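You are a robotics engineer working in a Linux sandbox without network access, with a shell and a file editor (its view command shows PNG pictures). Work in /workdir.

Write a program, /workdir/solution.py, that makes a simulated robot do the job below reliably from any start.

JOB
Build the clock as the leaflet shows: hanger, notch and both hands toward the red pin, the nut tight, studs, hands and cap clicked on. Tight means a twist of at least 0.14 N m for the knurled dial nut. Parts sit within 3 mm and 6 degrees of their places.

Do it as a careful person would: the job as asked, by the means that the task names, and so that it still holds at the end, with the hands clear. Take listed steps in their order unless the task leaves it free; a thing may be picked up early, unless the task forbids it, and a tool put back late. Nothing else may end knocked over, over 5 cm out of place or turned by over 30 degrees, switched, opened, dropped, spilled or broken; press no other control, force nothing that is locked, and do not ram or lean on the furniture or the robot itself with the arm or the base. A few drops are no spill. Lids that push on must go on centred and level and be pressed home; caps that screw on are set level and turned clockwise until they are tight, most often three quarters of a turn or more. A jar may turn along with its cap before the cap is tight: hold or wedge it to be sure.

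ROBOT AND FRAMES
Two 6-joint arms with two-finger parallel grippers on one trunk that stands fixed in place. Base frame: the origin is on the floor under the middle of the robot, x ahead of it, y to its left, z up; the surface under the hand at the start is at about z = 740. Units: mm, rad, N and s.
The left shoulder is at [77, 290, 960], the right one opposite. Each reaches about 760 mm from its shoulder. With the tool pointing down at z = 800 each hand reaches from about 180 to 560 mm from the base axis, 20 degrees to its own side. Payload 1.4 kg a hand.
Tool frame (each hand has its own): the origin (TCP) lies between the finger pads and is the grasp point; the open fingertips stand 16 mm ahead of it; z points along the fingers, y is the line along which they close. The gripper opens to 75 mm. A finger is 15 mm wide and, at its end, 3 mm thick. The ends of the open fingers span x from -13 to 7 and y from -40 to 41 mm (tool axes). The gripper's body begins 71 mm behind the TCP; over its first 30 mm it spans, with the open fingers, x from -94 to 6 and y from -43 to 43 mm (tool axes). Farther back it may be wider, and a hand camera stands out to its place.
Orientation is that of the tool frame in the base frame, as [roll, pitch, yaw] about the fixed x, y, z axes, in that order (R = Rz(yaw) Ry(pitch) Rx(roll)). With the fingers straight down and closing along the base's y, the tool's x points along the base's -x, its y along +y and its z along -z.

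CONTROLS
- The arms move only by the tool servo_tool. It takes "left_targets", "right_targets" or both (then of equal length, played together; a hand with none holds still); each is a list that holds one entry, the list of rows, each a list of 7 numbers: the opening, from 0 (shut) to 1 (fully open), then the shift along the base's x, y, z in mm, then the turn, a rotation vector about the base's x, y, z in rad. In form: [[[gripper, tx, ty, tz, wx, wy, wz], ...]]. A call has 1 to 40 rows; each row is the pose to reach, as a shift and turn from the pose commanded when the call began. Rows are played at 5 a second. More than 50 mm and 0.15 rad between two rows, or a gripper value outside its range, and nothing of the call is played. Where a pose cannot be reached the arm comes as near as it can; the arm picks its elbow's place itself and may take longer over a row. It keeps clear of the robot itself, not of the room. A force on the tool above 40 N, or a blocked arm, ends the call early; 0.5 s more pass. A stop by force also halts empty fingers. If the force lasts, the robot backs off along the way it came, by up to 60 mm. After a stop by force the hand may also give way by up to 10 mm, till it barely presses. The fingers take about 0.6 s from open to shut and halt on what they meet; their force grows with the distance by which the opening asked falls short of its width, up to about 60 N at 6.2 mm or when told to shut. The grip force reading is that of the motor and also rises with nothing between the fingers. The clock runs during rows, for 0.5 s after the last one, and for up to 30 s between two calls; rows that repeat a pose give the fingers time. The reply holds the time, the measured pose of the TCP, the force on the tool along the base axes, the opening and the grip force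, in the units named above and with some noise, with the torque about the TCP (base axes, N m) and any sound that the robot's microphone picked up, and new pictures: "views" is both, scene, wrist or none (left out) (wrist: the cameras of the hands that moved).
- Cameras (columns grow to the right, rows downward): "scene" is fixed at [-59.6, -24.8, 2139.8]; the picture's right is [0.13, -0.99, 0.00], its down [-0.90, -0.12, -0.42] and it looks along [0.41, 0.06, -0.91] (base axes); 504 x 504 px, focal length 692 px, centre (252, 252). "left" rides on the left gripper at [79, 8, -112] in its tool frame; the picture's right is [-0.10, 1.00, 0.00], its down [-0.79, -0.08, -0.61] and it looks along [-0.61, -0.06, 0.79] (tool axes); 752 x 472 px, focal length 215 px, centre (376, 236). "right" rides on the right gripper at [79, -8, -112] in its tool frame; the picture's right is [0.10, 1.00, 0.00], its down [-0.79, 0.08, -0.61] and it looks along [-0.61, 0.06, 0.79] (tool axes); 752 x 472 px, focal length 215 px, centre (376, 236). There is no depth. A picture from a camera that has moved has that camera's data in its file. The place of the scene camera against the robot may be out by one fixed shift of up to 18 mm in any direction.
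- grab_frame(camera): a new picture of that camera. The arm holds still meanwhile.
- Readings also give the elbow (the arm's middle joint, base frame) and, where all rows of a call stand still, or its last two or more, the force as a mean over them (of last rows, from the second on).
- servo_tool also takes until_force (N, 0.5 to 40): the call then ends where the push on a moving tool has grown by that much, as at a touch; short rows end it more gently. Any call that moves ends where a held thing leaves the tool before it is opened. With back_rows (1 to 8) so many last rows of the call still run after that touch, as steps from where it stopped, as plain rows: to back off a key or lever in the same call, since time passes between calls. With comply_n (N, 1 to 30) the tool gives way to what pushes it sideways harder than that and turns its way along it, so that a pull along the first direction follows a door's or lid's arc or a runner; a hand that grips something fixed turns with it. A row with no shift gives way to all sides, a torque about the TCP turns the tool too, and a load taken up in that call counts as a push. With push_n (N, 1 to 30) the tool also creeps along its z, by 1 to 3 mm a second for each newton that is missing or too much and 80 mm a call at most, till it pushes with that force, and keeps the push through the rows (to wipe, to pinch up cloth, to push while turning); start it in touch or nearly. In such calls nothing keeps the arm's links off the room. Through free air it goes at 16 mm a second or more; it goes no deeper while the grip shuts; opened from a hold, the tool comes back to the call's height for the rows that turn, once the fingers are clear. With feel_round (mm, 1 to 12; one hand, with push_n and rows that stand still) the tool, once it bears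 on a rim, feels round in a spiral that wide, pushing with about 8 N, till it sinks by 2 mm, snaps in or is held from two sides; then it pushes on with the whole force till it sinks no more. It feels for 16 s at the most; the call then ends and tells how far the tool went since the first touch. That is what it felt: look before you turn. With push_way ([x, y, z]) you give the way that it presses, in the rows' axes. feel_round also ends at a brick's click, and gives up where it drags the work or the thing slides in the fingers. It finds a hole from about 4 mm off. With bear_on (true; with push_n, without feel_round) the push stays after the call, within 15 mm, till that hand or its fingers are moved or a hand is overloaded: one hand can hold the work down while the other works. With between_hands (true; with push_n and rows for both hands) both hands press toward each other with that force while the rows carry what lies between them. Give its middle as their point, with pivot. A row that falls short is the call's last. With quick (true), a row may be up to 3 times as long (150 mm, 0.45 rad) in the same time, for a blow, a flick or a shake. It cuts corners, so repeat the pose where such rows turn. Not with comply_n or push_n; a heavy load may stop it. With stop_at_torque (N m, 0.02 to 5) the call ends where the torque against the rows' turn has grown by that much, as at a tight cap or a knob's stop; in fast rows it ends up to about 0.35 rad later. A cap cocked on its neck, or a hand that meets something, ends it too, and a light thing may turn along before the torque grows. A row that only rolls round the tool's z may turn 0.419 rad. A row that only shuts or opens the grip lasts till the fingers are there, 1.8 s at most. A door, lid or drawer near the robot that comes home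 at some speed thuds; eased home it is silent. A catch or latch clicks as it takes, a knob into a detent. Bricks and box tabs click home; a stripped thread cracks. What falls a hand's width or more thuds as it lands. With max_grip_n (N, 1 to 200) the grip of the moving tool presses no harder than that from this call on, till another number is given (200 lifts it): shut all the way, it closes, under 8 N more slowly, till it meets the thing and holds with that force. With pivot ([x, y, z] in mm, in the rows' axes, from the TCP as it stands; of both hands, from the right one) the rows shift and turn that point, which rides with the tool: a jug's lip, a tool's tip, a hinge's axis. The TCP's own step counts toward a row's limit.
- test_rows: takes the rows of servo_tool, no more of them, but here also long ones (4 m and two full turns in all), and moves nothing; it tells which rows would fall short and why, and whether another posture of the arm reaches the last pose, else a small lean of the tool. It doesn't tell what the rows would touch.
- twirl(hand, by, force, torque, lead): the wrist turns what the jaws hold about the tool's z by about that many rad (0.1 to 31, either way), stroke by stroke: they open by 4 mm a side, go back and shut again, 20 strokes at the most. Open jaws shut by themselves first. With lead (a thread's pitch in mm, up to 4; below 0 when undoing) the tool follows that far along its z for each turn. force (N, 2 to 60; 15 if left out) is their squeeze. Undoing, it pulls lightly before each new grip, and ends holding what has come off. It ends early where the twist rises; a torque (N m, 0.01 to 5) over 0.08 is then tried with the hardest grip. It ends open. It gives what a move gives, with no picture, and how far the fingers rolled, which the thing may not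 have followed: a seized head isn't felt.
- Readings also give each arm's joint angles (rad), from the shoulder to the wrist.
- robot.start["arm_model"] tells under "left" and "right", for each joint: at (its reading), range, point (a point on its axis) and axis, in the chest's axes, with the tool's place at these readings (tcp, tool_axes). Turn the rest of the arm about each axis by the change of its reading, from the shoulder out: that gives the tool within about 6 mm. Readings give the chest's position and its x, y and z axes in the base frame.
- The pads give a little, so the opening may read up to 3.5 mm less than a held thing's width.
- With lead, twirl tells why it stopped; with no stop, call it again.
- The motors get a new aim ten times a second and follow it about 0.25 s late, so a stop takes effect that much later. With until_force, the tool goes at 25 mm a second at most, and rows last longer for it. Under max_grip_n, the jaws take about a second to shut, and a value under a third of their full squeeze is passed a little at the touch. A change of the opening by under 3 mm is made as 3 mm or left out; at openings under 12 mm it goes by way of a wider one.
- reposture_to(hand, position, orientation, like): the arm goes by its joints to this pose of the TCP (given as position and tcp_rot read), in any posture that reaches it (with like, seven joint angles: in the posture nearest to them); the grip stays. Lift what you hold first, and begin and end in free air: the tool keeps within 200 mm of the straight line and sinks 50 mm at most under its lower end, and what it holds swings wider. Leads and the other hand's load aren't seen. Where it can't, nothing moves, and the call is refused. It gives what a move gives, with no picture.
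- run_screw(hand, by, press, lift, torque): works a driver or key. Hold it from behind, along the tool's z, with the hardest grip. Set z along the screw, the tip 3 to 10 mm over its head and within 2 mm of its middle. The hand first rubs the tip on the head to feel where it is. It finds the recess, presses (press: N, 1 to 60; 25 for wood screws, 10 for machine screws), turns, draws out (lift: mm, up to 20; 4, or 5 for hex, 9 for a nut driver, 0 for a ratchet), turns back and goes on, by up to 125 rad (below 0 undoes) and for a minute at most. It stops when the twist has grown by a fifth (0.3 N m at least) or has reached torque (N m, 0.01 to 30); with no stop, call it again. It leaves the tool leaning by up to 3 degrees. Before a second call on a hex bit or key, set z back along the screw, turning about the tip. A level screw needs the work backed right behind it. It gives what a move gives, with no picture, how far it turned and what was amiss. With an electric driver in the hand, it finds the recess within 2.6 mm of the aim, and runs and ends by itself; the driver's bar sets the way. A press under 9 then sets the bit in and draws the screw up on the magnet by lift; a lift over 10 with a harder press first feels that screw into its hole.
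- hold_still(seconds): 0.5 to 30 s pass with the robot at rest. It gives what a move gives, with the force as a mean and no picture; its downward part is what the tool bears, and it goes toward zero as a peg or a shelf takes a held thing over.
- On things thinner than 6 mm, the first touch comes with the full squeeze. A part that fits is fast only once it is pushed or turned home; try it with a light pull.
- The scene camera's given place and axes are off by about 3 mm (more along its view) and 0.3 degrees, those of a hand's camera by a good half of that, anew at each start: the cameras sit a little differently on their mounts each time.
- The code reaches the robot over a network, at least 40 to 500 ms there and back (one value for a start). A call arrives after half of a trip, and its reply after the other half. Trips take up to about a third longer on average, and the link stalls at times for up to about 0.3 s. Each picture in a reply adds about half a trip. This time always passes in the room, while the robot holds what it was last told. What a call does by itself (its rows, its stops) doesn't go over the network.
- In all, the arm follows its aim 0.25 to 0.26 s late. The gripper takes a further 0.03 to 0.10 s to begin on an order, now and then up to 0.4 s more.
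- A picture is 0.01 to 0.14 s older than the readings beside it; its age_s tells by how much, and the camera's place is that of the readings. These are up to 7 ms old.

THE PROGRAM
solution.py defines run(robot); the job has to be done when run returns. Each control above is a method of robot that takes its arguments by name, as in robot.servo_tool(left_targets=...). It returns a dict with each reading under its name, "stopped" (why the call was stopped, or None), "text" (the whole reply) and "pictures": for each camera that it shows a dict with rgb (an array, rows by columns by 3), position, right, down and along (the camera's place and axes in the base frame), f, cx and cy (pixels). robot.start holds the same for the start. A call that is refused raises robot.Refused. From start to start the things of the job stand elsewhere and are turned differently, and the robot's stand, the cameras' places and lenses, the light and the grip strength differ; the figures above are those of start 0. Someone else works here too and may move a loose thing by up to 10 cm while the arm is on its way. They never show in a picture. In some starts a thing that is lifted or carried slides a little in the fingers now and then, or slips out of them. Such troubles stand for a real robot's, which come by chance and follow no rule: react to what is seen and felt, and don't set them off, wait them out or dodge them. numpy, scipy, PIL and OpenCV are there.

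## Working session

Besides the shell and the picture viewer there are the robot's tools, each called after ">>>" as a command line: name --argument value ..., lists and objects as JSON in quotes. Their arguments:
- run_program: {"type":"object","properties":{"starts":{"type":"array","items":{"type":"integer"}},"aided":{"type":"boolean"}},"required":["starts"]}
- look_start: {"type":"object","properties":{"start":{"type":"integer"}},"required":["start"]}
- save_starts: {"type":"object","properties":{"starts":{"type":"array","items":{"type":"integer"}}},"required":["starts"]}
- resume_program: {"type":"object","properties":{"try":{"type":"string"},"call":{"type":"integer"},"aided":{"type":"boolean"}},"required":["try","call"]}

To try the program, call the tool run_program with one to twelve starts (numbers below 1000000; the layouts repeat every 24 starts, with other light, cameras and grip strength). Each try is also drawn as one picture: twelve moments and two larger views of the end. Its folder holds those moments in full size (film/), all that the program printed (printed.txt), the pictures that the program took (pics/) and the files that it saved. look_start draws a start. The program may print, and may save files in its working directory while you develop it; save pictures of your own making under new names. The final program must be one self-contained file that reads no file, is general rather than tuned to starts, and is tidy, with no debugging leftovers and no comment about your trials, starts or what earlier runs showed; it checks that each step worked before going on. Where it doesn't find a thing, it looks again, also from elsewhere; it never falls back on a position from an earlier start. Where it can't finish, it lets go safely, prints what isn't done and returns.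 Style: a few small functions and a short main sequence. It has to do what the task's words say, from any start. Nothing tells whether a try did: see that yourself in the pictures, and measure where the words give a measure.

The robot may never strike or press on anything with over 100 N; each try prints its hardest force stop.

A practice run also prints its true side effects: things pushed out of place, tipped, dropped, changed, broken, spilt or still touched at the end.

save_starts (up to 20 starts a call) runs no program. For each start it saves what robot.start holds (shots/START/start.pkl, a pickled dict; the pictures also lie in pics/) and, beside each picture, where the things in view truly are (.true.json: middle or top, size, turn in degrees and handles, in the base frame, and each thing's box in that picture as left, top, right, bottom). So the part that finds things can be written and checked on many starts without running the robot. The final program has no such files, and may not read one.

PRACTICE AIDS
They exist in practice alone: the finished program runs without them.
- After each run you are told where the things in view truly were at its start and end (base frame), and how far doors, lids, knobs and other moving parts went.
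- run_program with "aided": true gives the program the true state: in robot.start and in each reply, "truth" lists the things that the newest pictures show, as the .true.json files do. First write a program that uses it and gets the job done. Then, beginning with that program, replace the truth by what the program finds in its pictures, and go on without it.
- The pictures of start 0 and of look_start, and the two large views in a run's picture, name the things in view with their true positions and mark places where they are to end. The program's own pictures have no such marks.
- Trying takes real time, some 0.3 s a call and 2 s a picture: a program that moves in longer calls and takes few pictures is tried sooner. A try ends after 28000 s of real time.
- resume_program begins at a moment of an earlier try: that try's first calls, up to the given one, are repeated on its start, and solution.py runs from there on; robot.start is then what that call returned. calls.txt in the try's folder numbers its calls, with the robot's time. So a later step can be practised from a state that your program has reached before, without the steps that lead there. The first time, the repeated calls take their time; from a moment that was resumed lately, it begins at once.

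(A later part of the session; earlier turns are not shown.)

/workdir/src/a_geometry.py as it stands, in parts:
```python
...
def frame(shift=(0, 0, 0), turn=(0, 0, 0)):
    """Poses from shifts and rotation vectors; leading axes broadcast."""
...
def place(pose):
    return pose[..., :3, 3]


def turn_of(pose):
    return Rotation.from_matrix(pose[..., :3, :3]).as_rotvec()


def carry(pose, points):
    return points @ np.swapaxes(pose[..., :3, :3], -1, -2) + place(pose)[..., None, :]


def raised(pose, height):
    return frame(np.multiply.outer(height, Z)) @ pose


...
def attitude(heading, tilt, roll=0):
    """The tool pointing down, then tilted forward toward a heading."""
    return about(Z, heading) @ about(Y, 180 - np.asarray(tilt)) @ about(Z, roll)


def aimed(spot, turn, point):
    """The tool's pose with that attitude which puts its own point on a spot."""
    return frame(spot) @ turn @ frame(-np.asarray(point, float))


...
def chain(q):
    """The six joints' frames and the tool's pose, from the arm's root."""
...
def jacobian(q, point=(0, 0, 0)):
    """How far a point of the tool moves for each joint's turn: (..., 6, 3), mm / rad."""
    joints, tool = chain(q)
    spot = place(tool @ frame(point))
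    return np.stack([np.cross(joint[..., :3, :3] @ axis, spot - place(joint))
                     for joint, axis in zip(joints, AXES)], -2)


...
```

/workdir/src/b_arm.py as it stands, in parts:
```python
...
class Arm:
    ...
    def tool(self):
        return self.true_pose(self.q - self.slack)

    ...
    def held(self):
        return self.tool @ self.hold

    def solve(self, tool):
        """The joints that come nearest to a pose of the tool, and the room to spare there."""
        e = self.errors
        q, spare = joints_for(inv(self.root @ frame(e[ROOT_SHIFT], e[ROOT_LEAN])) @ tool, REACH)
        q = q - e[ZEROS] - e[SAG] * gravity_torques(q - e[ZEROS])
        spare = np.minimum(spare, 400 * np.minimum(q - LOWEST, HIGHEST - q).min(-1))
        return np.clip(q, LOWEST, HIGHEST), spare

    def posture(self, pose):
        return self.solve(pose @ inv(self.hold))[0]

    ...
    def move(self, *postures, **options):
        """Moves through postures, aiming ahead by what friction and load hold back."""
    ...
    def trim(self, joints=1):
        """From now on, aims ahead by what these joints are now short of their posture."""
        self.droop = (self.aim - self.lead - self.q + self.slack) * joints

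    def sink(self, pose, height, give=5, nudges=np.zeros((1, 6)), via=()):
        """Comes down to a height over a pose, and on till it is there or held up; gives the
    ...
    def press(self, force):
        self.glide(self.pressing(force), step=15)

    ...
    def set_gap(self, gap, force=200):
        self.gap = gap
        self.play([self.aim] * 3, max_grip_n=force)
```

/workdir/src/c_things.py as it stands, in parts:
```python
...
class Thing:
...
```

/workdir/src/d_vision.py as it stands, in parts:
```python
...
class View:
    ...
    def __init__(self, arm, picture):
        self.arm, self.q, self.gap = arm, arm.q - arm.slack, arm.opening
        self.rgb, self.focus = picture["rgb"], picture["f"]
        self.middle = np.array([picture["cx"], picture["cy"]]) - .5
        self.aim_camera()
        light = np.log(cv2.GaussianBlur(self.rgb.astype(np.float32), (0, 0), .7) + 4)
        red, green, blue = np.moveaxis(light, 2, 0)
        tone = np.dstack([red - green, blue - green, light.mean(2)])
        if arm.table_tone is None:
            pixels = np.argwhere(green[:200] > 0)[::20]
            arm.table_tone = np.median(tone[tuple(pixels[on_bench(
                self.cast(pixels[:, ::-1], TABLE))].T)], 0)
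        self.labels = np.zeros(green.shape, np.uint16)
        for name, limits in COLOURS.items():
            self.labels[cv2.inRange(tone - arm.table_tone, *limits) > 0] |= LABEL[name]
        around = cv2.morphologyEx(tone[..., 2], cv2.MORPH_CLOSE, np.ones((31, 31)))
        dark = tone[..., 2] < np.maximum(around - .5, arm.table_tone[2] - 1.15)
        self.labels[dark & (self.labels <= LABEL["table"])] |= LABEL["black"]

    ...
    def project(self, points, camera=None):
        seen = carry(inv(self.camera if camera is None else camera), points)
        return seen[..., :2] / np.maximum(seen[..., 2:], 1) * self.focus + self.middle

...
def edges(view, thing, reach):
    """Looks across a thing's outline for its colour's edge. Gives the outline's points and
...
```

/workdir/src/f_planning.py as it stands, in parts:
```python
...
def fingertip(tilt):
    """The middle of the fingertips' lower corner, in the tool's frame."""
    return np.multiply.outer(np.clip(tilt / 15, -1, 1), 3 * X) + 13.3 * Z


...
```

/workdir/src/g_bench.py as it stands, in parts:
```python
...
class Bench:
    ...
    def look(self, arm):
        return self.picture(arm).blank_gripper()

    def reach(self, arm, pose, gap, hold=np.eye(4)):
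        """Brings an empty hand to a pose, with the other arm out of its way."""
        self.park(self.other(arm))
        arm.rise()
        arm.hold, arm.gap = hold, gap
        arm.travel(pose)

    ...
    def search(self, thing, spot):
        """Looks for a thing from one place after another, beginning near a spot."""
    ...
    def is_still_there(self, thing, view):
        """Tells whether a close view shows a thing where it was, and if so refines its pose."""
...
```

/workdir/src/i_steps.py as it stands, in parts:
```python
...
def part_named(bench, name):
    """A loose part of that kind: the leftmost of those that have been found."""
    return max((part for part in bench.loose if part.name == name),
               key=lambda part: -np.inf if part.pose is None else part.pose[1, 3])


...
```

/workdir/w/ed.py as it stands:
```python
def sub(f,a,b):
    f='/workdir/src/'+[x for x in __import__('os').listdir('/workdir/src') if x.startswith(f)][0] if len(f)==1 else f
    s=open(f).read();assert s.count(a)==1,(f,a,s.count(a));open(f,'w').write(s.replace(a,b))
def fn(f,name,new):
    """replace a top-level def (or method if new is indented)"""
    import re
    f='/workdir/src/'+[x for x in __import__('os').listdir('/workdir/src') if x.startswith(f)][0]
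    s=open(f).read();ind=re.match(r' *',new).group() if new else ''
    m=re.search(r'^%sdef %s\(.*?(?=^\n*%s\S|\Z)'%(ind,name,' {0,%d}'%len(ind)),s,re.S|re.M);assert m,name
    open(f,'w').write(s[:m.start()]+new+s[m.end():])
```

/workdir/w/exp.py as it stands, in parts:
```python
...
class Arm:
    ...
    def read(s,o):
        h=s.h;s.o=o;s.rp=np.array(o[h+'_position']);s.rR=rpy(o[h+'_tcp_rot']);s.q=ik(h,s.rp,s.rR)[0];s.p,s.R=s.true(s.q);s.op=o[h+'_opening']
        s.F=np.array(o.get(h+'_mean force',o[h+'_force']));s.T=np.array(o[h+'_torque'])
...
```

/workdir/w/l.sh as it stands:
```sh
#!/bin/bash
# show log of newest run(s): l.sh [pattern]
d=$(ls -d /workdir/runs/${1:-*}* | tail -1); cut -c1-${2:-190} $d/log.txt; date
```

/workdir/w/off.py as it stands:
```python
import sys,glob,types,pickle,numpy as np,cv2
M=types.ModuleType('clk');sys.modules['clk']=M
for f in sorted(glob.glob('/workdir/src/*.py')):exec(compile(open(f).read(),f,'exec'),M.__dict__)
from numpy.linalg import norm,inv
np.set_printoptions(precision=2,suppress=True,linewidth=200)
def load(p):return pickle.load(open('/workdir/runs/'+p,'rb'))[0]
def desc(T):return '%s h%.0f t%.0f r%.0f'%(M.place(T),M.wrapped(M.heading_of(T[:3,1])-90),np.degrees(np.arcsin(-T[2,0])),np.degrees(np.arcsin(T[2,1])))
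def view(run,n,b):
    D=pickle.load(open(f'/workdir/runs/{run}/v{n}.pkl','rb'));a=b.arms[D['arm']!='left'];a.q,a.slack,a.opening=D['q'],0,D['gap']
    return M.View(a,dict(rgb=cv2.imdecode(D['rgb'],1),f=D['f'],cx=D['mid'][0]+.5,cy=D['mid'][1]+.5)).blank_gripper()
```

View /workdir/w/a.png

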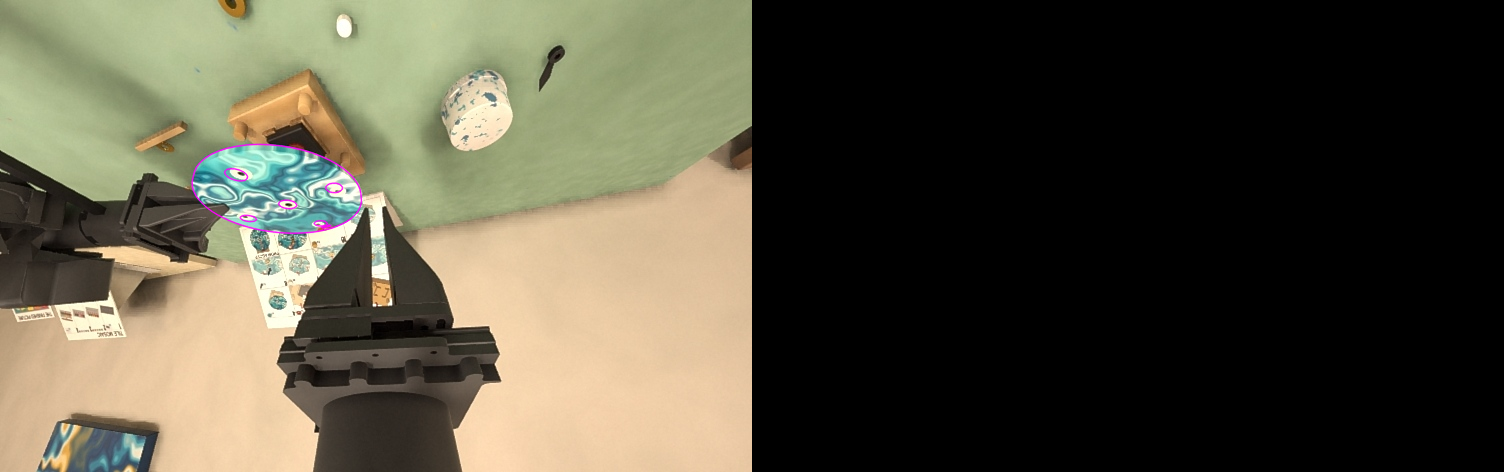

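```bash
cd /workdir; cat w/base.py; cat > w/t1.py <<'E'
exec(open('/workdir/w/off.py').read())
b=load('070_start46/ck4.pkl')
v=view('070_start46',140,b)
D=pickle.load(open('runs/070_start46/v140.pkl','rb'))
n,pose,o=D['fits'][0]
t=M.Thing('dial',pose)
p,nn,px,ins=M.edges(v,t,2)
sc=5;x0,y0,x1,y1=180,130,380,250
im=cv2.resize(v.rgb[y0:y1,x0:x1],None,fx=sc,fy=sc,interpolation=cv2.INTER_CUBIC)[...,::-1].copy()
q=v.project(M.carry(pose,p))
for a,c in zip(q,px):
    cv2.circle(im,tuple(np.int32((a-(x0,y0)+.5)*sc)),2,(255,0,255) if np.isnan(c[0]) else (0,255,0),-1)
lab=np.zeros(v.rgb.shape,np.uint8)
for k,c in dict(table=(0,90,0),teal=(255,200,0),white=(255,255,255),wood=(0,120,200),red=(0,0,255)).items():lab[v.labels&M.LABEL[k]>0]=c
l=cv2.resize(lab[y0:y1,x0:x1],None,fx=sc,fy=sc,interpolation=cv2.INTER_NEAREST)
cv2.imwrite('w/a.png',np.r_[im,l])
for reaches in((12,8,5,3,2),(5,3,2),(8,5,5,3,3,2,2)):
    t=M.Thing('dial',pose);print(M.fit(t,[v],(10,10,10,.1,.1,.1),reaches),M.place(inv(pose)@t.pose),np.degrees(M.turn_of(inv(pose)@t.pose)))
E
python3 w/t1.py
```

```text
import os;os.environ['OPENBLAS_NUM_THREADS']='1';os.environ['OMP_NUM_THREADS']='1'
import sys,pickle,json,glob,time
for f in sorted(glob.glob('/workdir/src/*.py')):exec(compile(open(f).read(),f,'exec'))
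np.set_printoptions(precision=2,suppress=True,linewidth=200)
SURVEYS={int(p.split('start')[1].split('/')[0]):p for p in sorted(glob.glob('/workdir/runs/04[23]_*/survey.pkl'))}
def raw(s):
    st,L=pickle.load(open(SURVEYS[s],'rb'))
    for l in L:l['rgb']=cv2.imdecode(l['pic']['rgb'],1)
    T={(t['name'],tuple(t['centre'])):t for o in [st]+L for t in o['truth']}
    return st,L,list(T.values())
def load(s):
    st,L,T=raw(s)
    class Rb:start=st
    A={h:Arm(Rb,h) for h in('left','right')};W=[]
    for h,a in A.items():
        View(a,{**st['pictures'][h],'rgb':cv2.imread(SURVEYS[s].replace('survey.pkl',f'pics/000_{h}.png'))[...,::-1].copy()})
    for l in L:
        a=A[l['h']];a.q,a.slack,a.opening=l['q'],l['slack'],l['op'];W.append(View(a,{**l['pic'],'rgb':l['rgb']}))
    return list(A.values()),W,T
PAL=np.full((1024,3),(90,60,90),'u1')
for k_,c_ in dict(table=(60,140,60),teal=(0,160,200),wood=(160,110,60),grey=(170,170,170),white=(255,255,255),black=(0,0,0),brass=(220,200,0),orange=(255,120,0),red=(255,0,0)).items():PAL[np.arange(1024)&LABEL[k_]>0]=c_
PAL[LABEL['grey']|LABEL['black']]=70;PAL[1]=(200,0,200)
def draw(v,things,box_=None,sc=3,lab=False,reach=2):
    im=PAL[v.labels] if lab else v.rgb
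    x0,y0,x1,y1=box_ or (0,0,752,472);im=cv2.copyMakeBorder(im,200,200,200,200,0)[y0+200:y1+200,x0+200:x1+200]
    im=cv2.resize(im,None,fx=sc,fy=sc,interpolation=cv2.INTER_NEAREST if lab else cv2.INTER_CUBIC)
    P=lambda p:tuple((((p-(x0,y0)+.5)*sc-.5)*8).clip(-1e5,1e5).astype(int).tolist())
    for t in things:
        for _,c in t.pieces:
            px=v.project(carry(t.pose,c));cv2.polylines(im,[np.array([P(p) for p in px[hull_of(px)]])],True,(255,0,255),1,cv2.LINE_AA,3)
        if reach:
          for p in edges(v,t,reach)[2]:
            if not np.isnan(p[0]):cv2.circle(im,P(p),12,(255,255,0),-1,cv2.LINE_AA,3)
    return im
def sheet(ims,cols,name='w/a.png'):
    h=max(i.shape[0] for i in ims);w=max(i.shape[1] for i in ims);M=np.zeros((h*-(-len(ims)//cols),w*cols,3),'u1')
    for k,i in enumerate(ims):M[k//cols*h:,k%cols*w:][:i.shape[0],:i.shape[1]]=i
    cv2.imwrite('/workdir/'+name,M[...,::-1])
def crop(v,t,n=160,**k):
    p=v.project(t.corners());c=(p.min(0)+p.max(0))/2;r=int(min(np.ptp(p,axis=0).max()/2+6,150));c=np.clip(c,(0,0),(751,471)).astype(int)
    return draw(v,[t],(c[0]-r,c[1]-r,c[0]+r,c[1]+r),n/2/r,**k)
def rough(s):
    A,W,T=load(s)
    for a in A:calibrate_mount(a,[v for v in W if v.arm is a])
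    for v in W:v.blank_gripper()
    calibrate_roughly(A,W);return A,W,T
def calibrated(s):
    A,W,T=load(s);C,TH,G=pickle.load(open(f'/workdir/w/cal_{s}.pkl','rb'))
    for a,c in zip(A,C):a.mount,a.errors=c
    for v in W:v.blank_gripper()
    return A,W,T,[Thing(n,p) for n,p in TH if p is not None],G
0.24018169962249344 [ 0.25 -0.36 -0.42] [-0.12 -0.05 -1.55]
0.23588368498468074 [-0.25 -0.3  -0.17] [ 0.02  0.15 -1.62]
0.2429647969979968 [ 0.05 -0.   -0.17] [-0.07  0.02 -1.14]
```

View /workdir/w/a.png

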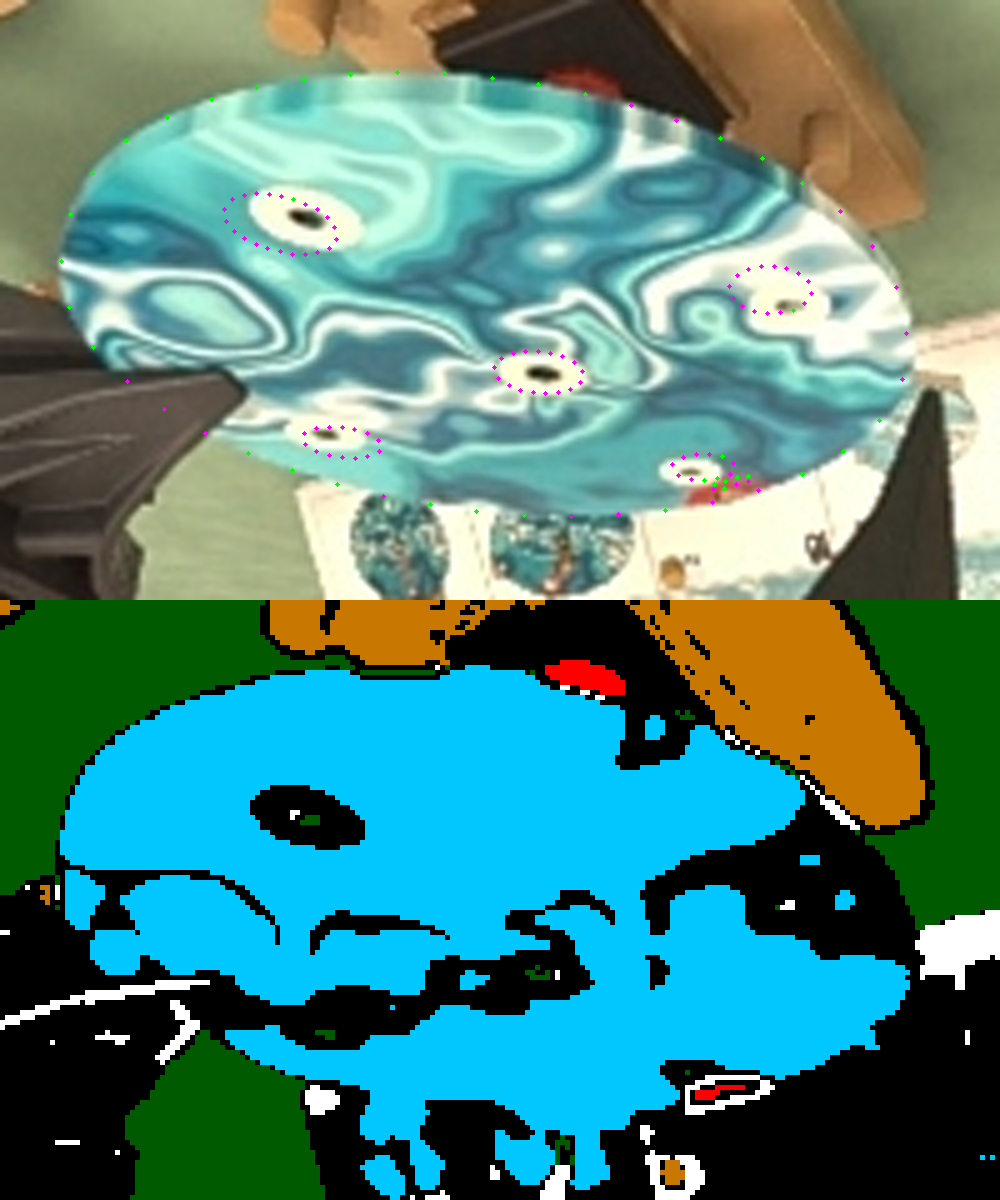

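```bash
cd /workdir; cat w/sv.py; cat > w/t1.py <<'E'
exec(open('/workdir/w/off.py').read())
b=load('070_start46/ck4.pkl')
v=view('070_start46',140,b)
print(v.arm.table_tone)
for x,y in((235,172),(246,175),(333,186),(283,204),(315,224),(344,25),(344,20),(470,120),(400,80),(260,290),(255,155),(290,110)):
    c=np.log(v.rgb[y,x]+4.);print(x,y,v.rgb[y,x],np.array([c[0]-c[1],c[2]-c[1],c.mean()])-v.arm.table_tone,v.labels[y,x])
E
python3 w/t1.py
```

```text
# surveys offline -> w/svN.pkl (Bench), and picture of leaflet maps
exec(open('/workdir/w/base.py').read())
ims=[]
for s in map(int,sys.argv[1:]):
    A,W,T=load(s);b=Bench.__new__(Bench);b.arms=A
    b.jig,b.dial,b.cup,b.rack,b.rail=(Thing(n) for n in("jig","dial","cup","rack","rail"));b.loose,b.built=[Thing(n) for n in PARTS],[];b.leaflet=np.zeros(MAP_SIZE,bool)
    it=iter(W);own={a:iter([v for v in W if v.arm is a]) for a in A};LOOKS=[LOOKS[0]]*(len(W)//2)
    b.picture_from=lambda a,t,g:next(own[a])
    class Rb:start=dict(pictures=dict(left=dict(rgb=W[0].rgb,f=1,cx=0,cy=0),right=dict(rgb=W[0].rgb,f=1,cx=0,cy=0)))
    b.robot=Rb;t0=time.time();b.survey();del b.picture_from;b.robot=None
    for a in A:a.robot=None;a.reply=None
    c=CELLS[b.leaflet];print(s,'%.0fs'%(time.time()-t0),place(b.jig.pose),'leaflet',c.min(0),c.max(0),[t.name for t in b.loose if t.pose is None],flush=True)
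    off=np.array([t for t in T if t['name']=='poured dial'][0]['centre'])-place(b.dial.pose);off[2]=0;bad=[]
    for u in b.loose:
        if u.pose is None:continue
        c=u.corners();c=(c.min(0)+c.max(0))/2 if 'hand' not in u.name else place(u.pose@frame((19.5 if 'hour' in u.name else 32.5,0,4)))
        t=min([t for t in T if u.name in t['name'] and(u.name!='nut' or 1)],key=lambda t:norm(c+off-t['centre']));e=c+off-t['centre']
        if norm(e[:2])>6 and u.name!='movement' or abs(lean_of(u.pose)-t['tilt'])>5 or t['tilt']:bad.append((u.name,e.round().tolist(),round(lean_of(u.pose)),t['tilt']))
    print('   ',bad,CELLS[b.table].min(0),CELLS[b.table].max(0))
    pickle.dump(b,open(f'/workdir/w/sv{s}.pkl','wb'))
[-0.06 -0.27  4.9 ]
235 172 [255 255 222] [0.06 0.13 0.61] 0
246 175 [252 254 224] [0.05 0.14 0.61] 0
333 186 [255 254 228] [0.06 0.16 0.62] 0
283 204 [255 254 213] [0.06 0.1  0.59] 0
315 224 [255 253 222] [0.07 0.14 0.61] 0
344 25 [255 255 248] [0.06 0.24 0.64] 0
344 20 [255 255 241] [0.06 0.21 0.63] 0
470 120 [255 242 209] [0.11 0.12 0.57] 48
400 80 [180 196 149] [-0.02  0.    0.28] 2
260 290 [255 253 228] [0.07 0.17 0.61] 0
255 155 [139 224 202] [-0.41  0.17  0.34] 4
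290 110 [210 153  91] [ 0.37 -0.23  0.09] 8
```

```bash
cd /workdir; python3 - <<'E'
exec(open('w/ed.py').read())
sub('d','''        around = cv2.morphologyEx(''','''        washed_out = (self.rgb.max(2) > 248) & (self.rgb.min(2) > 190)
        self.labels[washed_out & (self.labels == 0)] = LABEL["white"] | LABEL["grey"]
        around = cv2.morphologyEx(''')
E
cat > w/t1.py <<'E'
exec(open('/workdir/w/off.py').read())
b=load('070_start46/ck4.pkl')
v=view('070_start46',140,b)
D=pickle.load(open('runs/070_start46/v140.pkl','rb'))
n,pose,o=D['fits'][0]
for reaches in((12,8,5,3,2),):
    t=M.Thing('dial',pose);print(M.fit(t,[v],(10,10,10,.1,.1,.1),reaches),M.place(inv(pose)@t.pose),np.degrees(M.turn_of(inv(pose)@t.pose)))
E
python3 w/t1.py; sed -n 95,102p runs/070_start46/calls.txt | cut -c1-250; ls runs/070_start46
cat > w/cfg.py <<'E'
resume='070_start46/ck3.pkl';until=3;tries=2
def extra(M,b,R,log):
    import numpy as np
    from numpy.linalg import inv
    arm=b.arms[1]
    def trial(thing,heading,tilt,press,squeeze):
        width,height,_=M.GRIPS[thing.name]
        grasp=M.aimed(height*M.Z,M.attitude(heading,tilt),M.fingertip(tilt))
        b.reach(arm,M.raised(thing.pose,30),width+M.ROOM,inv(grasp))
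        if not b.is_still_there(thing,b.look(arm)):
            b.search(thing,M.place(thing.pose));b.reach(arm,M.raised(thing.pose,30),width+M.ROOM,inv(grasp));b.is_still_there(thing,b.look(arm))
        arm.move(*arm.posture(M.raised(thing.pose,np.array([23,16]))),step=6)
        arm.trim(M.AXES@M.Y)
        left=arm.sink(M.raised(thing.pose,-4),4,give=3)
        arm.droop=np.zeros(6)
        arm.press(press)
        z=arm.held[2,3];roll=np.degrees(np.arcsin(arm.tool[2,1]))
        arm.set_gap(0,squeeze);o1=arm.opening;f=arm.reply['right_finger_force'];z2=arm.held[2,3]
        arm.move(arm.posture(M.raised(thing.pose,18)),step=6);o2=arm.opening
        log('@@',thing.name,'h',heading,'t',tilt,'press',press,'sq',squeeze,'z %.1f %.1f roll %.1f'%(z,z2,roll),'open',o1,o2,'grip',f)
        arm.move(arm.posture(M.raised(thing.pose,5)),step=6)
        arm.set_gap(width+M.ROOM)
        arm.move(arm.posture(M.raised(thing.pose,30)),step=8)
    brass=M.part_named(b,'brass washer');rub=M.part_named(b,'rubber washer')
    for press,sq in((1.5,4),(1.5,4),(3,4),(3,6),(3,8)):trial(rub,10,25,press,sq)
    for _ in range(2):
        for tilt,press,sq in((25,1.5,15),(25,4,15),(25,1.5,6),(25,4,7),(25,7,15),(35,1.5,15),(35,4,15)):trial(brass,0,tilt,press,sq)
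E
```

```text
0.6298039349509318 [-1.41  2.5   1.79] [ 0.38  0.49 -5.03]
95 240.4 s servo_tool
96 242.4 s servo_tool
97 243.8 s servo_tool
98 245.1 s servo_tool
99 247.7 s servo_tool
100 249.1 s servo_tool
101 252.0 s servo_tool
102 255.6 s servo_tool
calls.txt
ck1.pkl
ck10.pkl
ck2.pkl
ck3.pkl
ck4.pkl
ck5.pkl
ck6.pkl
ck7.pkl
ck8.pkl
ck9.pkl
film
film.png
log.txt
pics
printed.txt
solution.py
times.txt
v103.pkl
v106.pkl
v114.pkl
v126.pkl
v130.pkl
v133.pkl
v140.pkl
v150.pkl
v153.pkl
v160.pkl
v163.pkl
v175.pkl
v179.pkl
v188.pkl
v190.pkl
v192.pkl
v201.pkl
v203.pkl
v211.pkl
v220.pkl
v223.pkl
v229.pkl
v240.pkl
v243.pkl
v317.pkl
v324.pkl
v336.pkl
v341.pkl
v348.pkl
v361.pkl
v366.pkl
v372.pkl
v390.pkl
v392.pkl
v394.pkl
v398.pkl
v419.pkl
v426.pkl
v445.pkl
v447.pkl
v449.pkl
v451.pkl
v453.pkl
v475.pkl
v482.pkl
v74.pkl
v82.pkl
v91.pkl
v94.pkl
```

>>> resume_program --try "070" --call 91 --aided true

```text
refused: try: one of 059_start0, 060_start69, 061_start69, 062_start69, 063_start69, 064_start35, 065_start35, 066_start35, 067_start35, 068_start35, 069_start32, 070_start46
```

>>> resume_program --try "070_start46" --call 91 --aided true

```text
start 46: the program ran to its end; ended at 680 s after 233 calls; force stops 0; side effects: none; picture: runs/071_start46/film.png
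truly, at the start (base frame, mm): clock movement middle [303.0, 119.0, 769.0], turned 70.0 degrees; poured dial middle [575.0, 85.0, 795.0], turned -125.0 degrees; rubber washer middle [455.0, -250.0, 741.0], turned -146.0 degrees; brass washer middle [471.0, -363.0, 741.0], turned 177.0 degrees; knurled dial nut middle [389.0, -119.0, 744.0], turned 21.0 degrees; hour stud middle [438.0, -36.0, 747.0], turned 149.0 degrees; hour stud middle [649.0, -286.0, 747.0], turned -114.0 degrees; hour stud middle [283.0, -362.0, 747.0], turned -93.0 degrees; hour stud middle [643.0, -248.0, 747.0], turned 76.0 degrees; short hour hand middle [567.0, 170.0, 744.0], turned -94.0 degrees; long minute hand middle [424.0, 65.0, 744.0], turned -68.0 degrees; centre cap middle [344.0, -545.0, 745.0], turned -58.0 degrees
truly, at the end (base frame, mm): clock movement middle [530.0, -151.0, 799.0], turned -90.0 degrees; poured dial middle [575.0, 85.0, 795.0], turned -125.0 degrees; rubber washer middle [443.0, -245.0, 741.0], turned -148.0 degrees; brass washer middle [469.0, -355.0, 741.0], turned 158.0 degrees; knurled dial nut middle [389.0, -119.0, 744.0], turned 21.0 degrees; hour stud middle [438.0, -36.0, 747.0], turned 149.0 degrees; hour stud middle [649.0, -286.0, 747.0], turned -114.0 degrees; hour stud middle [283.0, -362.0, 747.0], turned -93.0 degrees; hour stud middle [643.0, -248.0, 747.0], turned 76.0 degrees; short hour hand middle [567.0, 170.0, 744.0], turned -94.0 degrees; long minute hand middle [424.0, 65.0, 744.0], turned -68.0 degrees; leaflet middle [819.0, -300.0, 873.0], turned -90.0 degrees
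Traceback (most recent call last):
  File "<string>", line 91, in run
  File "<string>", line 27, in extra
  File "<string>", line 19, in trial
  File "/workdir/src/b_arm.py", line 121, in move
    self.glide(*aims, **options)
    ~~~~~~~~~~^^^^^^^^^^^^^^^^^^
  File "/workdir/src/b_arm.py", line 112, in glide
    self.play(path + [last] * rest, **options)
    ~~~~~~~~~^^^^^^^^^^^^^^^^^^^^^^^^^^^^^^^^^
  File "/workdir/src/b_arm.py", line 99, in play
    raise Trouble(f"the {self.name} arm stopped: {self.reply['stopped'] or 'out of reach'}")
clk.Trouble: the right arm stopped: stopped in row 5 (right hand): the held thing left the tool; the commanded pose is now the measured one

END at step 3 of 15 calls 324 time 680.2 real 246
```

```bash
cd /workdir; grep "@@\|!!" runs/071*/log.txt; grep -A4 still runs/071*/log.txt | cut -c1-150 | head -60
```

```text
@@ rubber washer h 10 t 25 press 1.50 sq 4 z 740.6 740.6 roll -0.0 open 18.80 18.80 grip 7.90
@@ rubber washer h 10 t 25 press 1.50 sq 4 z 740.7 740.7 roll -0.1 open 20.70 20.40 grip 3.90
@@ rubber washer h 10 t 25 press 3 sq 4 z 740.5 740.6 roll 0.0 open 17.40 19.00 grip 13.90
@@ rubber washer h 10 t 25 press 3 sq 6 z 740.3 740.4 roll 0.1 open 20.70 18.50 grip 4.20
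@@ rubber washer h 10 t 25 press 3 sq 8 z 740.5 740.5 roll 0.0 open 19.00 19.00 grip 8.10
@@ brass washer h 0 t 25 press 1.50 sq 15 z 740.4 740.3 roll 0.0 open 0.00 0.00 grip 9.90
@@ brass washer h 0 t 25 press 4 sq 15 z 739.6 739.7 roll 0.1 open 19.60 19.60 grip 14.80
@@ brass washer h 0 t 25 press 1.50 sq 6 z 740.6 740.6 roll -0.0 open 19.60 19.90 grip 8.50
@@ brass washer h 0 t 25 press 4 sq 7 z 739.7 739.8 roll -0.0 open 19.60 19.60 grip 8.80
@@ brass washer h 0 t 25 press 7 sq 15 z 739.2 739.1 roll 0.0 open 19.60 19.60 grip 12.80
@@ brass washer h 0 t 35 press 1.50 sq 15 z 741.0 740.8 roll 0.1 open 19.60 19.60 grip 10.70
@@ brass washer h 0 t 35 press 4 sq 15 z 740.0 740.2 roll 0.2 open 19.90 19.90 grip 9.90
@@ brass washer h 0 t 25 press 1.50 sq 15 z 740.4 740.5 roll 0.0 open 19.90 19.60 grip 10.60
@@ brass washer h 0 t 25 press 4 sq 15 z 740.2 739.7 roll 0.2 open 19.60 19.60 grip 15.90
@@ brass washer h 0 t 25 press 1.50 sq 6 z 740.4 740.4 roll 0.2 open 19.90 19.90 grip 6.00
@@ brass washer h 0 t 25 press 4 sq 7 z 740.0 739.9 roll -0.1 open 19.90 19.60 grip 8.50
@@ brass washer h 0 t 25 press 7 sq 15 z 739.2 739.3 roll 0.0 open 19.60 19.60 grip 12.50
   !! 324 stopped in row 5 (right hand): the held thing left the tool; the commanded pose is now the measured one None 
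94   still True [ 448.8 -247.7  740. ] yaw 0.00 TRUE [455.0, -250.0, 741.0] yaw -146.0 tilt 0
97     sink r [-0.4 -0.1  4.3] F [-1.5, -0.6, 5.0]
98     press r 1.50 [ 448.3 -248.   740.6] F [2.4, 0.5, 2.3] 
@@ rubber washer h 10 t 25 press 1.50 sq 4 z 740.6 740.6 roll -0.0 open 18.80 18.80 grip 7.90
106   still True [ 445.8 -246.5  740. ] yaw 0.00 TRUE [452.0, -249.0, 741.0] yaw -147.0 tilt 0
109     sink r [-0.8  0.4  4.3] F [-1.0, -0.1, 4.1]
110     press r 1.50 [ 445.  -246.1  740.7] F [-0.1, 0.4, 2.9] 
@@ rubber washer h 10 t 25 press 1.50 sq 4 z 740.7 740.7 roll -0.1 open 20.70 20.40 grip 3.90
118   still True [ 445.4 -245.4  740. ] yaw 0.00 TRUE [451.0, -247.0, 741.0] yaw -148.0 tilt 0
121     sink r [-0.1  0.6  4.5] F [-1.5, -0.8, 4.8]
122     press r 3 [ 444.8 -245.   740.5] F [0.6, 0.8, 2.2] 
@@ rubber washer h 10 t 25 press 3 sq 4 z 740.5 740.6 roll 0.0 open 17.40 19.00 grip 13.90
130   still True [ 443.3 -244.1  740. ] yaw 0.00 TRUE [449.0, -246.0, 741.0] yaw -148.0 tilt 0
133     sink r [0.2 0.4 4.5] F [-0.5, 0.0, 4.0]
134     press r 3 [ 442.8 -243.8  740.3] F [0.4, 0.9, 2.7] 
@@ rubber washer h 10 t 25 press 3 sq 6 z 740.3 740.4 roll 0.1 open 20.70 18.50 grip 4.20
142   still True [ 440.5 -243.4  740. ] yaw 0.00 TRUE [446.0, -245.0, 741.0] yaw -148.0 tilt 0
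145     sink r [0.8 0.4 4.5] F [-1.7, 0.4, 5.2]
146     press r 3 [ 440.7 -243.   740.5] F [0.6, 0.1, 2.9] 
@@ rubber washer h 10 t 25 press 3 sq 8 z 740.5 740.5 roll 0.0 open 19.00 19.00 grip 8.10
154   still True [ 464.9 -362.7  740. ] yaw 0.00 TRUE [471.0, -363.0, 741.0] yaw 177.0 tilt 0
157     sink r [-1.4 -1.5  4.1] F [-1.3, 0.2, 5.1]
158     press r 1.50 [ 463.3 -364.1  740.4] F [0.3, 0.2, 1.8] 
@@ brass washer h 0 t 25 press 1.50 sq 15 z 740.4 740.3 roll 0.0 open 0.00 0.00 grip 9.90
166   still False [ 464.9 -362.7  740. ] yaw 0.00 TRUE [482.0, -367.0, 741.0] yaw 169.0 tilt 0
166 search brass washer [ 464.9 -362.7  740. ]
169   found [ 474.  -365.8  740. ] lean 0 TRUE [482.0, -367.0, 741.0] yaw 169.0 tilt 0
171   still True [ 475.8 -366.   740. ] yaw 0.00 TRUE [482.0, -367.0, 741.0] yaw 169.0 tilt 0
174     sink r [-2.5  0.3  4.2] F [-0.8, -0.5, 4.6]
175     press r 4 [ 473.1 -365.7  739.6] F [2.1, 0.0, 3.6] 
@@ brass washer h 0 t 25 press 4 sq 15 z 739.6 739.7 roll 0.1 open 19.60 19.60 grip 14.80
183   still True [ 477.5 -364.9  740. ] yaw 0.00 TRUE [483.0, -366.0, 741.0] yaw 159.0 tilt 0
186     sink r [-0.3 -0.4  4.3] F [-2.0, -0.1, 3.8]
187     press r 1.50 [ 477.  -365.4  740.6] F [0.6, -0.7, 2.2] 
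@@ brass washer h 0 t 25 press 1.50 sq 6 z 740.6 740.6 roll -0.0 open 19.60 19.90 grip 8.50
195   still True [ 475.6 -364.2  740. ] yaw 0.00 TRUE [481.0, -365.0, 741.0] yaw 159.0 tilt 0
198     sink r [-0.7 -1.3  4.2] F [-1.6, 0.9, 4.0]
199     press r 4 [ 474.3 -365.4  739.7] F [-0.3, -0.2, 4.3] 
@@ brass washer h 0 t 25 press 4 sq 7 z 739.7 739.8 roll -0.0 open 19.60 19.60 grip 8.80
207   still True [ 473.9 -362.3  740. ] yaw 0.00 TRUE [480.0, -364.0, 741.0] yaw 158.0 tilt 0
210     sink r [-1.2 -0.   4.1] F [-0.5, -0.1, 3.4]
211     press r 7 [ 472.  -362.1  739.2] F [2.1, -0.7, 7.2] 
@@ brass washer h 0 t 25 press 7 sq 15 z 739.2 739.1 roll 0.0 open 19.60 19.60 grip 12.80
219   still True [ 472.8 -360.7  740. ] yaw 0.00 TRUE [479.0, -362.0, 741.0] yaw 157.0 tilt 0
222     sink r [-0.2  0.6  4.5] F [-3.4, -0.2, 6.6]
223     press r 1.50 [ 472.3 -360.1  741. ] F [-0.9, -0.2, 0.8] 
@@ brass washer h 0 t 35 press 1.50 sq 15 z 741.0 740.8 roll 0.1 open 19.60 19.60 grip 10.70
231   still True [ 470.5 -359.5  740. ] yaw 0.00 TRUE [477.0, -360.0, 741.0] yaw 157.0 tilt 0
234     sink r [-1.5 -0.9  4.4] F [-4.1, 0.9, 5.9]
235     press r 4 [ 468.1 -360.3  740. ] F [1.0, -0.5, 5.2] 
@@ brass washer h 0 t 35 press 4 sq 15 z 740.0 740.2 roll 0.2 open 19.90 19.90 grip 9.90
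243   still True [ 468.1 -358.5  740. ] yaw 0.00 TRUE [475.0, -359.0, 741.0] yaw 158.0 tilt 0
246     sink r [-0.8  0.8  4. ] F [-0.9, -0.3, 5.0]
247     press r 1.50 [ 466.8 -357.7  740.4] F [0.3, -0.3, 2.1] 
@@ brass washer h 0 t 25 press 1.50 sq 15 z 740.4 740.5 roll 0.0 open 19.90 19.60 grip 10.60
255   still False [ 468.1 -358.5  740. ] yaw 0.00 TRUE [473.0, -358.0, 741.0] yaw 157.0 tilt 0
255 search brass washer [ 468.1 -358.5  740. ]
258   found [ 464.8 -357.   740. ] lean 0 TRUE [473.0, -358.0, 741.0] yaw 157.0 tilt 0
260   still True [ 467.  -357.7  740. ] yaw 0.00 TRUE [473.0, -358.0, 741.0] yaw 157.0 tilt 0
263     sink r [-2.4  0.2  4.3] F [-3.6, 0.7, 4.2]
```

```bash
cd /workdir; w/l.sh 070 200 | tail -n +151 | head -70
```

```text
361   built [ 578.  -148.8  790. ] TRUE [586.0, -151.0, 797.0] yaw 107.0 tilt 0
===== 10 stud 3 call 361 time 966.10 real 805
363 pick right stud [ 641.1 -284.7  740. ] lean 0 [ 634.9 -284.7  766.1] h0 t40 r0
366   still True [ 639.7 -285.   740. ] yaw 0.00 TRUE [649.0, -286.0, 747.0] yaw -114.0 tilt 0
368     sink r [-1.2  0.   0.4] F [-1.2, 0.3, 1.5]
369   picked, opening 12.00 tool off [-1.1 -0.9 -0.1]
369 line_up right [ 439.3 -152.3  816. ] h30 t40 r-0 spare 234
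372   hold change [ 0.  -0.2  0.5] 0.0 deg seat change [ 0.9 -0.2  0.4] held [ 445.2 -149.2  808.1] TRUE [454.0, -150.0, 814.0] yaw -84.0 tilt 1
373     can_follow True [552.6 -96.5 810.6] h-60 t50 r-0
375     sink l [ 1.5 -2.4 12.4] F [-0.2, 0.5, 2.2]
   !! 376 stopped in row 9 (left hand): the arm was blocked (hand on something outside); the commanded pose is now the measured one None 
## the left arm stopped: stopped in row 9 (left hand): the arm was blocked (hand on something outside); the commanded pose is now the measured one
380 put_down right [ 639.7 -285.9  740. ] lean 0 [ 632.4 -285.9  766. ] h-0 t40 r-0
385     sink r [ 4.2 -1.2  3.5] F [-3.9, 0.5, 3.4]
386     press r 0 [ 644.4 -287.1  740.9] F [-1.2, -0.2, -0.4] 
387 search stud [ 639.7 -285.9  740. ]
416   found [ 645.4 -286.7  740. ] lean 0 TRUE [654.0, -288.0, 747.0] yaw -114.0 tilt 0
416 pick right stud [ 645.4 -286.7  740. ] lean 0 [ 639.1 -286.7  766.1] h0 t40 r0
419   still True [ 644.8 -286.2  740. ] yaw 0.00 TRUE [654.0, -288.0, 747.0] yaw -114.0 tilt 0
422     sink r [ 0.4 -2.5  0.6] F [0.3, 0.3, 1.6]
423   picked, opening 12.00 tool off [ 0.8 -2.4  0.7]
423 line_up right [ 440.9 -151.3  816.8] h30 t40 r-0 spare 234
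426   hold change [-0.1  0.   0.2] 0.0 deg seat change [ 1.2 -0.6  0.1] held [ 445.1 -150.3  810.1] TRUE [453.0, -150.0, 816.0] yaw -85.0 tilt 2
427     can_follow True [552.6 -96.5 810.6] h-60 t50 r-0
430     sink l [ 4.1 -5.1 12.2] F [-0.9, 0.6, 3.3]
   !! 431 stopped in row 8 (left hand): the arm was blocked (hand on something outside); the commanded pose is now the measured one None 
## the left arm stopped: stopped in row 8 (left hand): the arm was blocked (hand on something outside); the commanded pose is now the measured one
436 put_down right [ 644.8 -288.7  740. ] lean 0 [ 639.4 -288.6  766.8] h-0 t40 r-0
440     sink r [ 2.1 -3.6  3.5] F [-2.8, 0.5, 3.4]
441     press r 0 [ 647.  -293.4  740.7] F [-0.3, 0.7, -0.4] 
442 search stud [ 644.8 -288.7  740. ]
473   found [ 647.7 -292.8  740. ] lean 0 TRUE [656.0, -294.0, 747.0] yaw -116.0 tilt 0
473 pick right stud [ 647.7 -292.8  740. ] lean 0 [ 641.4 -292.8  766.1] h0 t40 r0
475   still True [ 646.6 -291.8  740. ] yaw 0.00 TRUE [656.0, -294.0, 747.0] yaw -116.0 tilt 0
478     sink r [ 0.4 -3.5  0.6] F [0.1, -1.1, 1.0]
479   picked, opening 12.00 tool off [ 1.3 -3.2  0.8]
479 line_up right [ 441.3 -151.   816.9] h30 t40 r-0 spare 233
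482   hold change [-0.2 -0.1  0.6] -0.0 deg seat change [ 1.1 -0.2  0.1] held [ 446.2 -151.3  811.9] TRUE [455.0, -152.0, 818.0] yaw -86.0 tilt 1
483     can_follow True [552.6 -96.5 810.6] h-60 t50 r-0
486     sink l [ 3.9 -5.5 12.1] F [0.0, -0.3, 3.0]
   !! 487 stopped in row 8 (left hand): the arm was blocked (hand on something outside); the commanded pose is now the measured one None 
## the left arm stopped: stopped in row 8 (left hand): the arm was blocked (hand on something outside); the commanded pose is now the measured one
492 put_down right [ 646.6 -295.1  740. ] lean 0 [ 641.7 -295.   767. ] h-0 t40 r-0
496     sink r [ 4.  -4.6  3.4] F [0.3, 0.7, 2.2]
497     press r 0 [ 651.4 -301.2  742.1] F [-2.3, 0.5, 0.1] 
498 search stud [ 646.6 -295.1  740. ]
538   found [ 653.4 -300.7  740. ] lean 0 TRUE [662.0, -302.0, 747.0] yaw -117.0 tilt 0
## END at step 10 of 15 calls 539 time 1534.20 real 1204
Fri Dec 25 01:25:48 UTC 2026
```

```bash
cd /workdir; cat > w/t1.py <<'E'
exec(open('/workdir/w/off.py').read())
import re
b=load('070_start46/ck10.pkl')
def off(a,p,h,t,F,pt=(0,0,16)):
    T=M.frame(p)@M.attitude(h,t);q=a.solve(T)[0];J=M.jacobian(q,pt);dq=-J@M.Z*F/1000/M.STIFFNESS
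    return M.place(M.chain(q+dq)[1])-M.place(M.chain(q)[1]),dq
L,R=b.arms
print(off(L,(552.6,-96.5,810.6),-60,50,10));print(off(R,(553.1,-195.8,812.9),30,30,10));print(off(L,(460.9,-97.6,810.5),-45,50,10))
for f in sorted(glob.glob('runs/0[5-7]*/log.txt')):
    s=open(f).read().split('\n');last=None
    for i,l in enumerate(s):
        m=re.match(r'\d+ line_up (\w+) \[(.*?)\] h(\S+) t(\S+)',l)
        if m:last=m
        m2=re.match(r'\d+ +push \w (\d+)',l)
        if m2 and last:
            o,dq=off(L if last[1]=='left' else R,list(map(float,last[2].split())),float(last[3]),float(last[4]),float(m2[1]));print(f[5:8],last[0][4:],'%.0f'%norm(o),dq,l[-6:]);last=None
        if 'blocked' in l and '!!' in l:print(f[5:8],l[:90])
E
python3 w/t1.py | cut -c1-170
```

```text
(array([-47.48,  39.29, -84.13]), array([0.  , 0.08, 0.05, 0.16, 0.03, 0.  ]))
(array([-47.27, -11.06, -48.54]), array([ 0.  ,  0.06,  0.04,  0.1 , -0.02,  0.  ]))
(array([-46.66,  45.89, -74.75]), array([0.  , 0.07, 0.05, 0.17, 0.  , 0.  ]))
054    !! 451 stopped in row 33 (right hand): the arm was blocked (hand on something outside);
055    !! 257 stopped in row 7 (right hand): the arm was blocked (hand on something outside); 
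055    !! 268 stopped in row 5 (right hand): the arm was blocked (hand on something outside); 
057 line_up right [570.7  51.8 810.4] h30 t40 216 [0.   0.18 0.11 0.34 0.01 0.  ]  1.2] 
057 line_up right [570.9  51.9 810.1] h30 t40 216 [0.   0.18 0.11 0.34 0.01 0.  ]  4.9] 
058 line_up right [570.7  51.6 814.3] h30 t40 216 [0.   0.18 0.11 0.34 0.01 0.  ] ] snap
058 line_up left [504.6 123.3 814. ] h-30 t29 138 [0.   0.14 0.09 0.2  0.03 0.  ] -0. ] 
058 line_up right [438.5  51.1 814.8] h30 t40 184 [ 0.    0.15  0.1   0.33  0.03 -0.  ] ] snap
058 line_up right [506.5 -13.8 815.2] h30 t30 162 [0.   0.15 0.1  0.24 0.   0.  ] ] snap
058 line_up left [506.   55.9 827.1] h-20 t30 147 [ 0.    0.15  0.09  0.21 -0.01  0.  ] ] snap
059 line_up left [510.   61.  834.5] h-90 t25 112 [ 0.    0.14  0.08  0.08  0.09 -0.  ] ] snap
059 line_up left [504.6  56.5 842.6] h-20 t30 145 [ 0.    0.15  0.1   0.21 -0.01  0.  ] ] snap
060 line_up left [504.8  18.7 818.5] h-30 t30 153 [0.   0.15 0.09 0.22 0.   0.  ] ] snap
061 line_up right [569.7 -54.7 814.7] h60 t50 201 [ 0.    0.16  0.11  0.34 -0.12  0.01] ] snap
061 line_up left [436.9 -46.6 815.8] h-30 t41 178 [ 0.    0.15  0.1   0.31 -0.03  0.  ] ] snap
061 line_up right [ 502.3 -119.1  815.6] h40 t40 172 [ 0.    0.14  0.1   0.32 -0.05  0.  ] ] snap
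061 line_up left [501.8 -46.8 828.7] h-20 t30 157 [ 0.    0.16  0.1   0.21 -0.03  0.  ] ] snap
061 line_up left [501.9 -46.9 836.2] h-20 t35 171 [ 0.    0.16  0.1   0.25 -0.04  0.  ] ] snap
067 line_up left [565.3  74.  816.9] h-30 t30 159 [0.   0.16 0.1  0.22 0.02 0.  ] ] snap
067 line_up right [628.    1.4 815.9] h30 t45 237 [ 0.    0.19  0.12  0.38 -0.01  0.  ] ] snap
068 line_up right [498.2   0.7 817.2] h40 t45 203 [ 0.    0.15  0.11  0.38 -0.02  0.  ] ] snap
068 line_up right [566.5 -62.7 816.7] h31 t30 169 [ 0.    0.16  0.1   0.24 -0.01  0.  ] ] snap
068 line_up right [564.5   3.7 826.7] h20 t35 189 [ 0.    0.17  0.11  0.29  0.02 -0.  ] ] snap
068 line_up left [564.1   5.5 836.1] h0 t40 182 [ 0.    0.17  0.1   0.27 -0.08  0.  ] ] snap
068 line_up right [564.7   2.6 845.3] h31 t35 189 [ 0.    0.17  0.11  0.29 -0.    0.  ]  0.9] 
068 line_up right [564.3   2.4 845.6] h31 t35 188 [ 0.    0.17  0.11  0.29 -0.    0.  ] ] snap
069 line_up left [510.  163.3 817.2] h-30 t30 137 [0.   0.13 0.09 0.21 0.04 0.  ] ] snap
069 line_up left [575.7 100.8 816. ] h-60 t50 183 [0.   0.16 0.1  0.29 0.15 0.  ] ] snap
069 line_up right [441.4  88.8 814.1] h49 t50 220 [ 0.    0.16  0.11  0.42 -0.01  0.  ] ] snap
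069 line_up right [507.9  26.1 817.3] h29 t30 167 [ 0.    0.16  0.1   0.24  0.01 -0.  ] ] snap
069 line_up left [511.2  94.3 827.4] h20 t25 118 [ 0.    0.14  0.08  0.12 -0.05  0.  ] ] snap
069 line_up left [510.5  95.9 836.2] h-20 t25 129 [0.   0.14 0.09 0.17 0.   0.  ] ] snap
069 line_up left [509.6  96.3 845.2] h-21 t25 128 [0.   0.14 0.09 0.17 0.   0.  ]  0.8] 
070 line_up left [508.2 -76.2 815.5] h-60 t40 191 [0.   0.17 0.11 0.29 0.07 0.  ] ] snap
070 line_up right [ 573.2 -151.5  816.5] h30 t35 175 [ 0.    0.15  0.1   0.28 -0.04  0.  ] ] snap
070    !! 376 stopped in row 9 (left hand): the arm was blocked (hand on something outside); t
070    !! 431 stopped in row 8 (left hand): the arm was blocked (hand on something outside); t
070    !! 487 stopped in row 8 (left hand): the arm was blocked (hand on something outside); t
```

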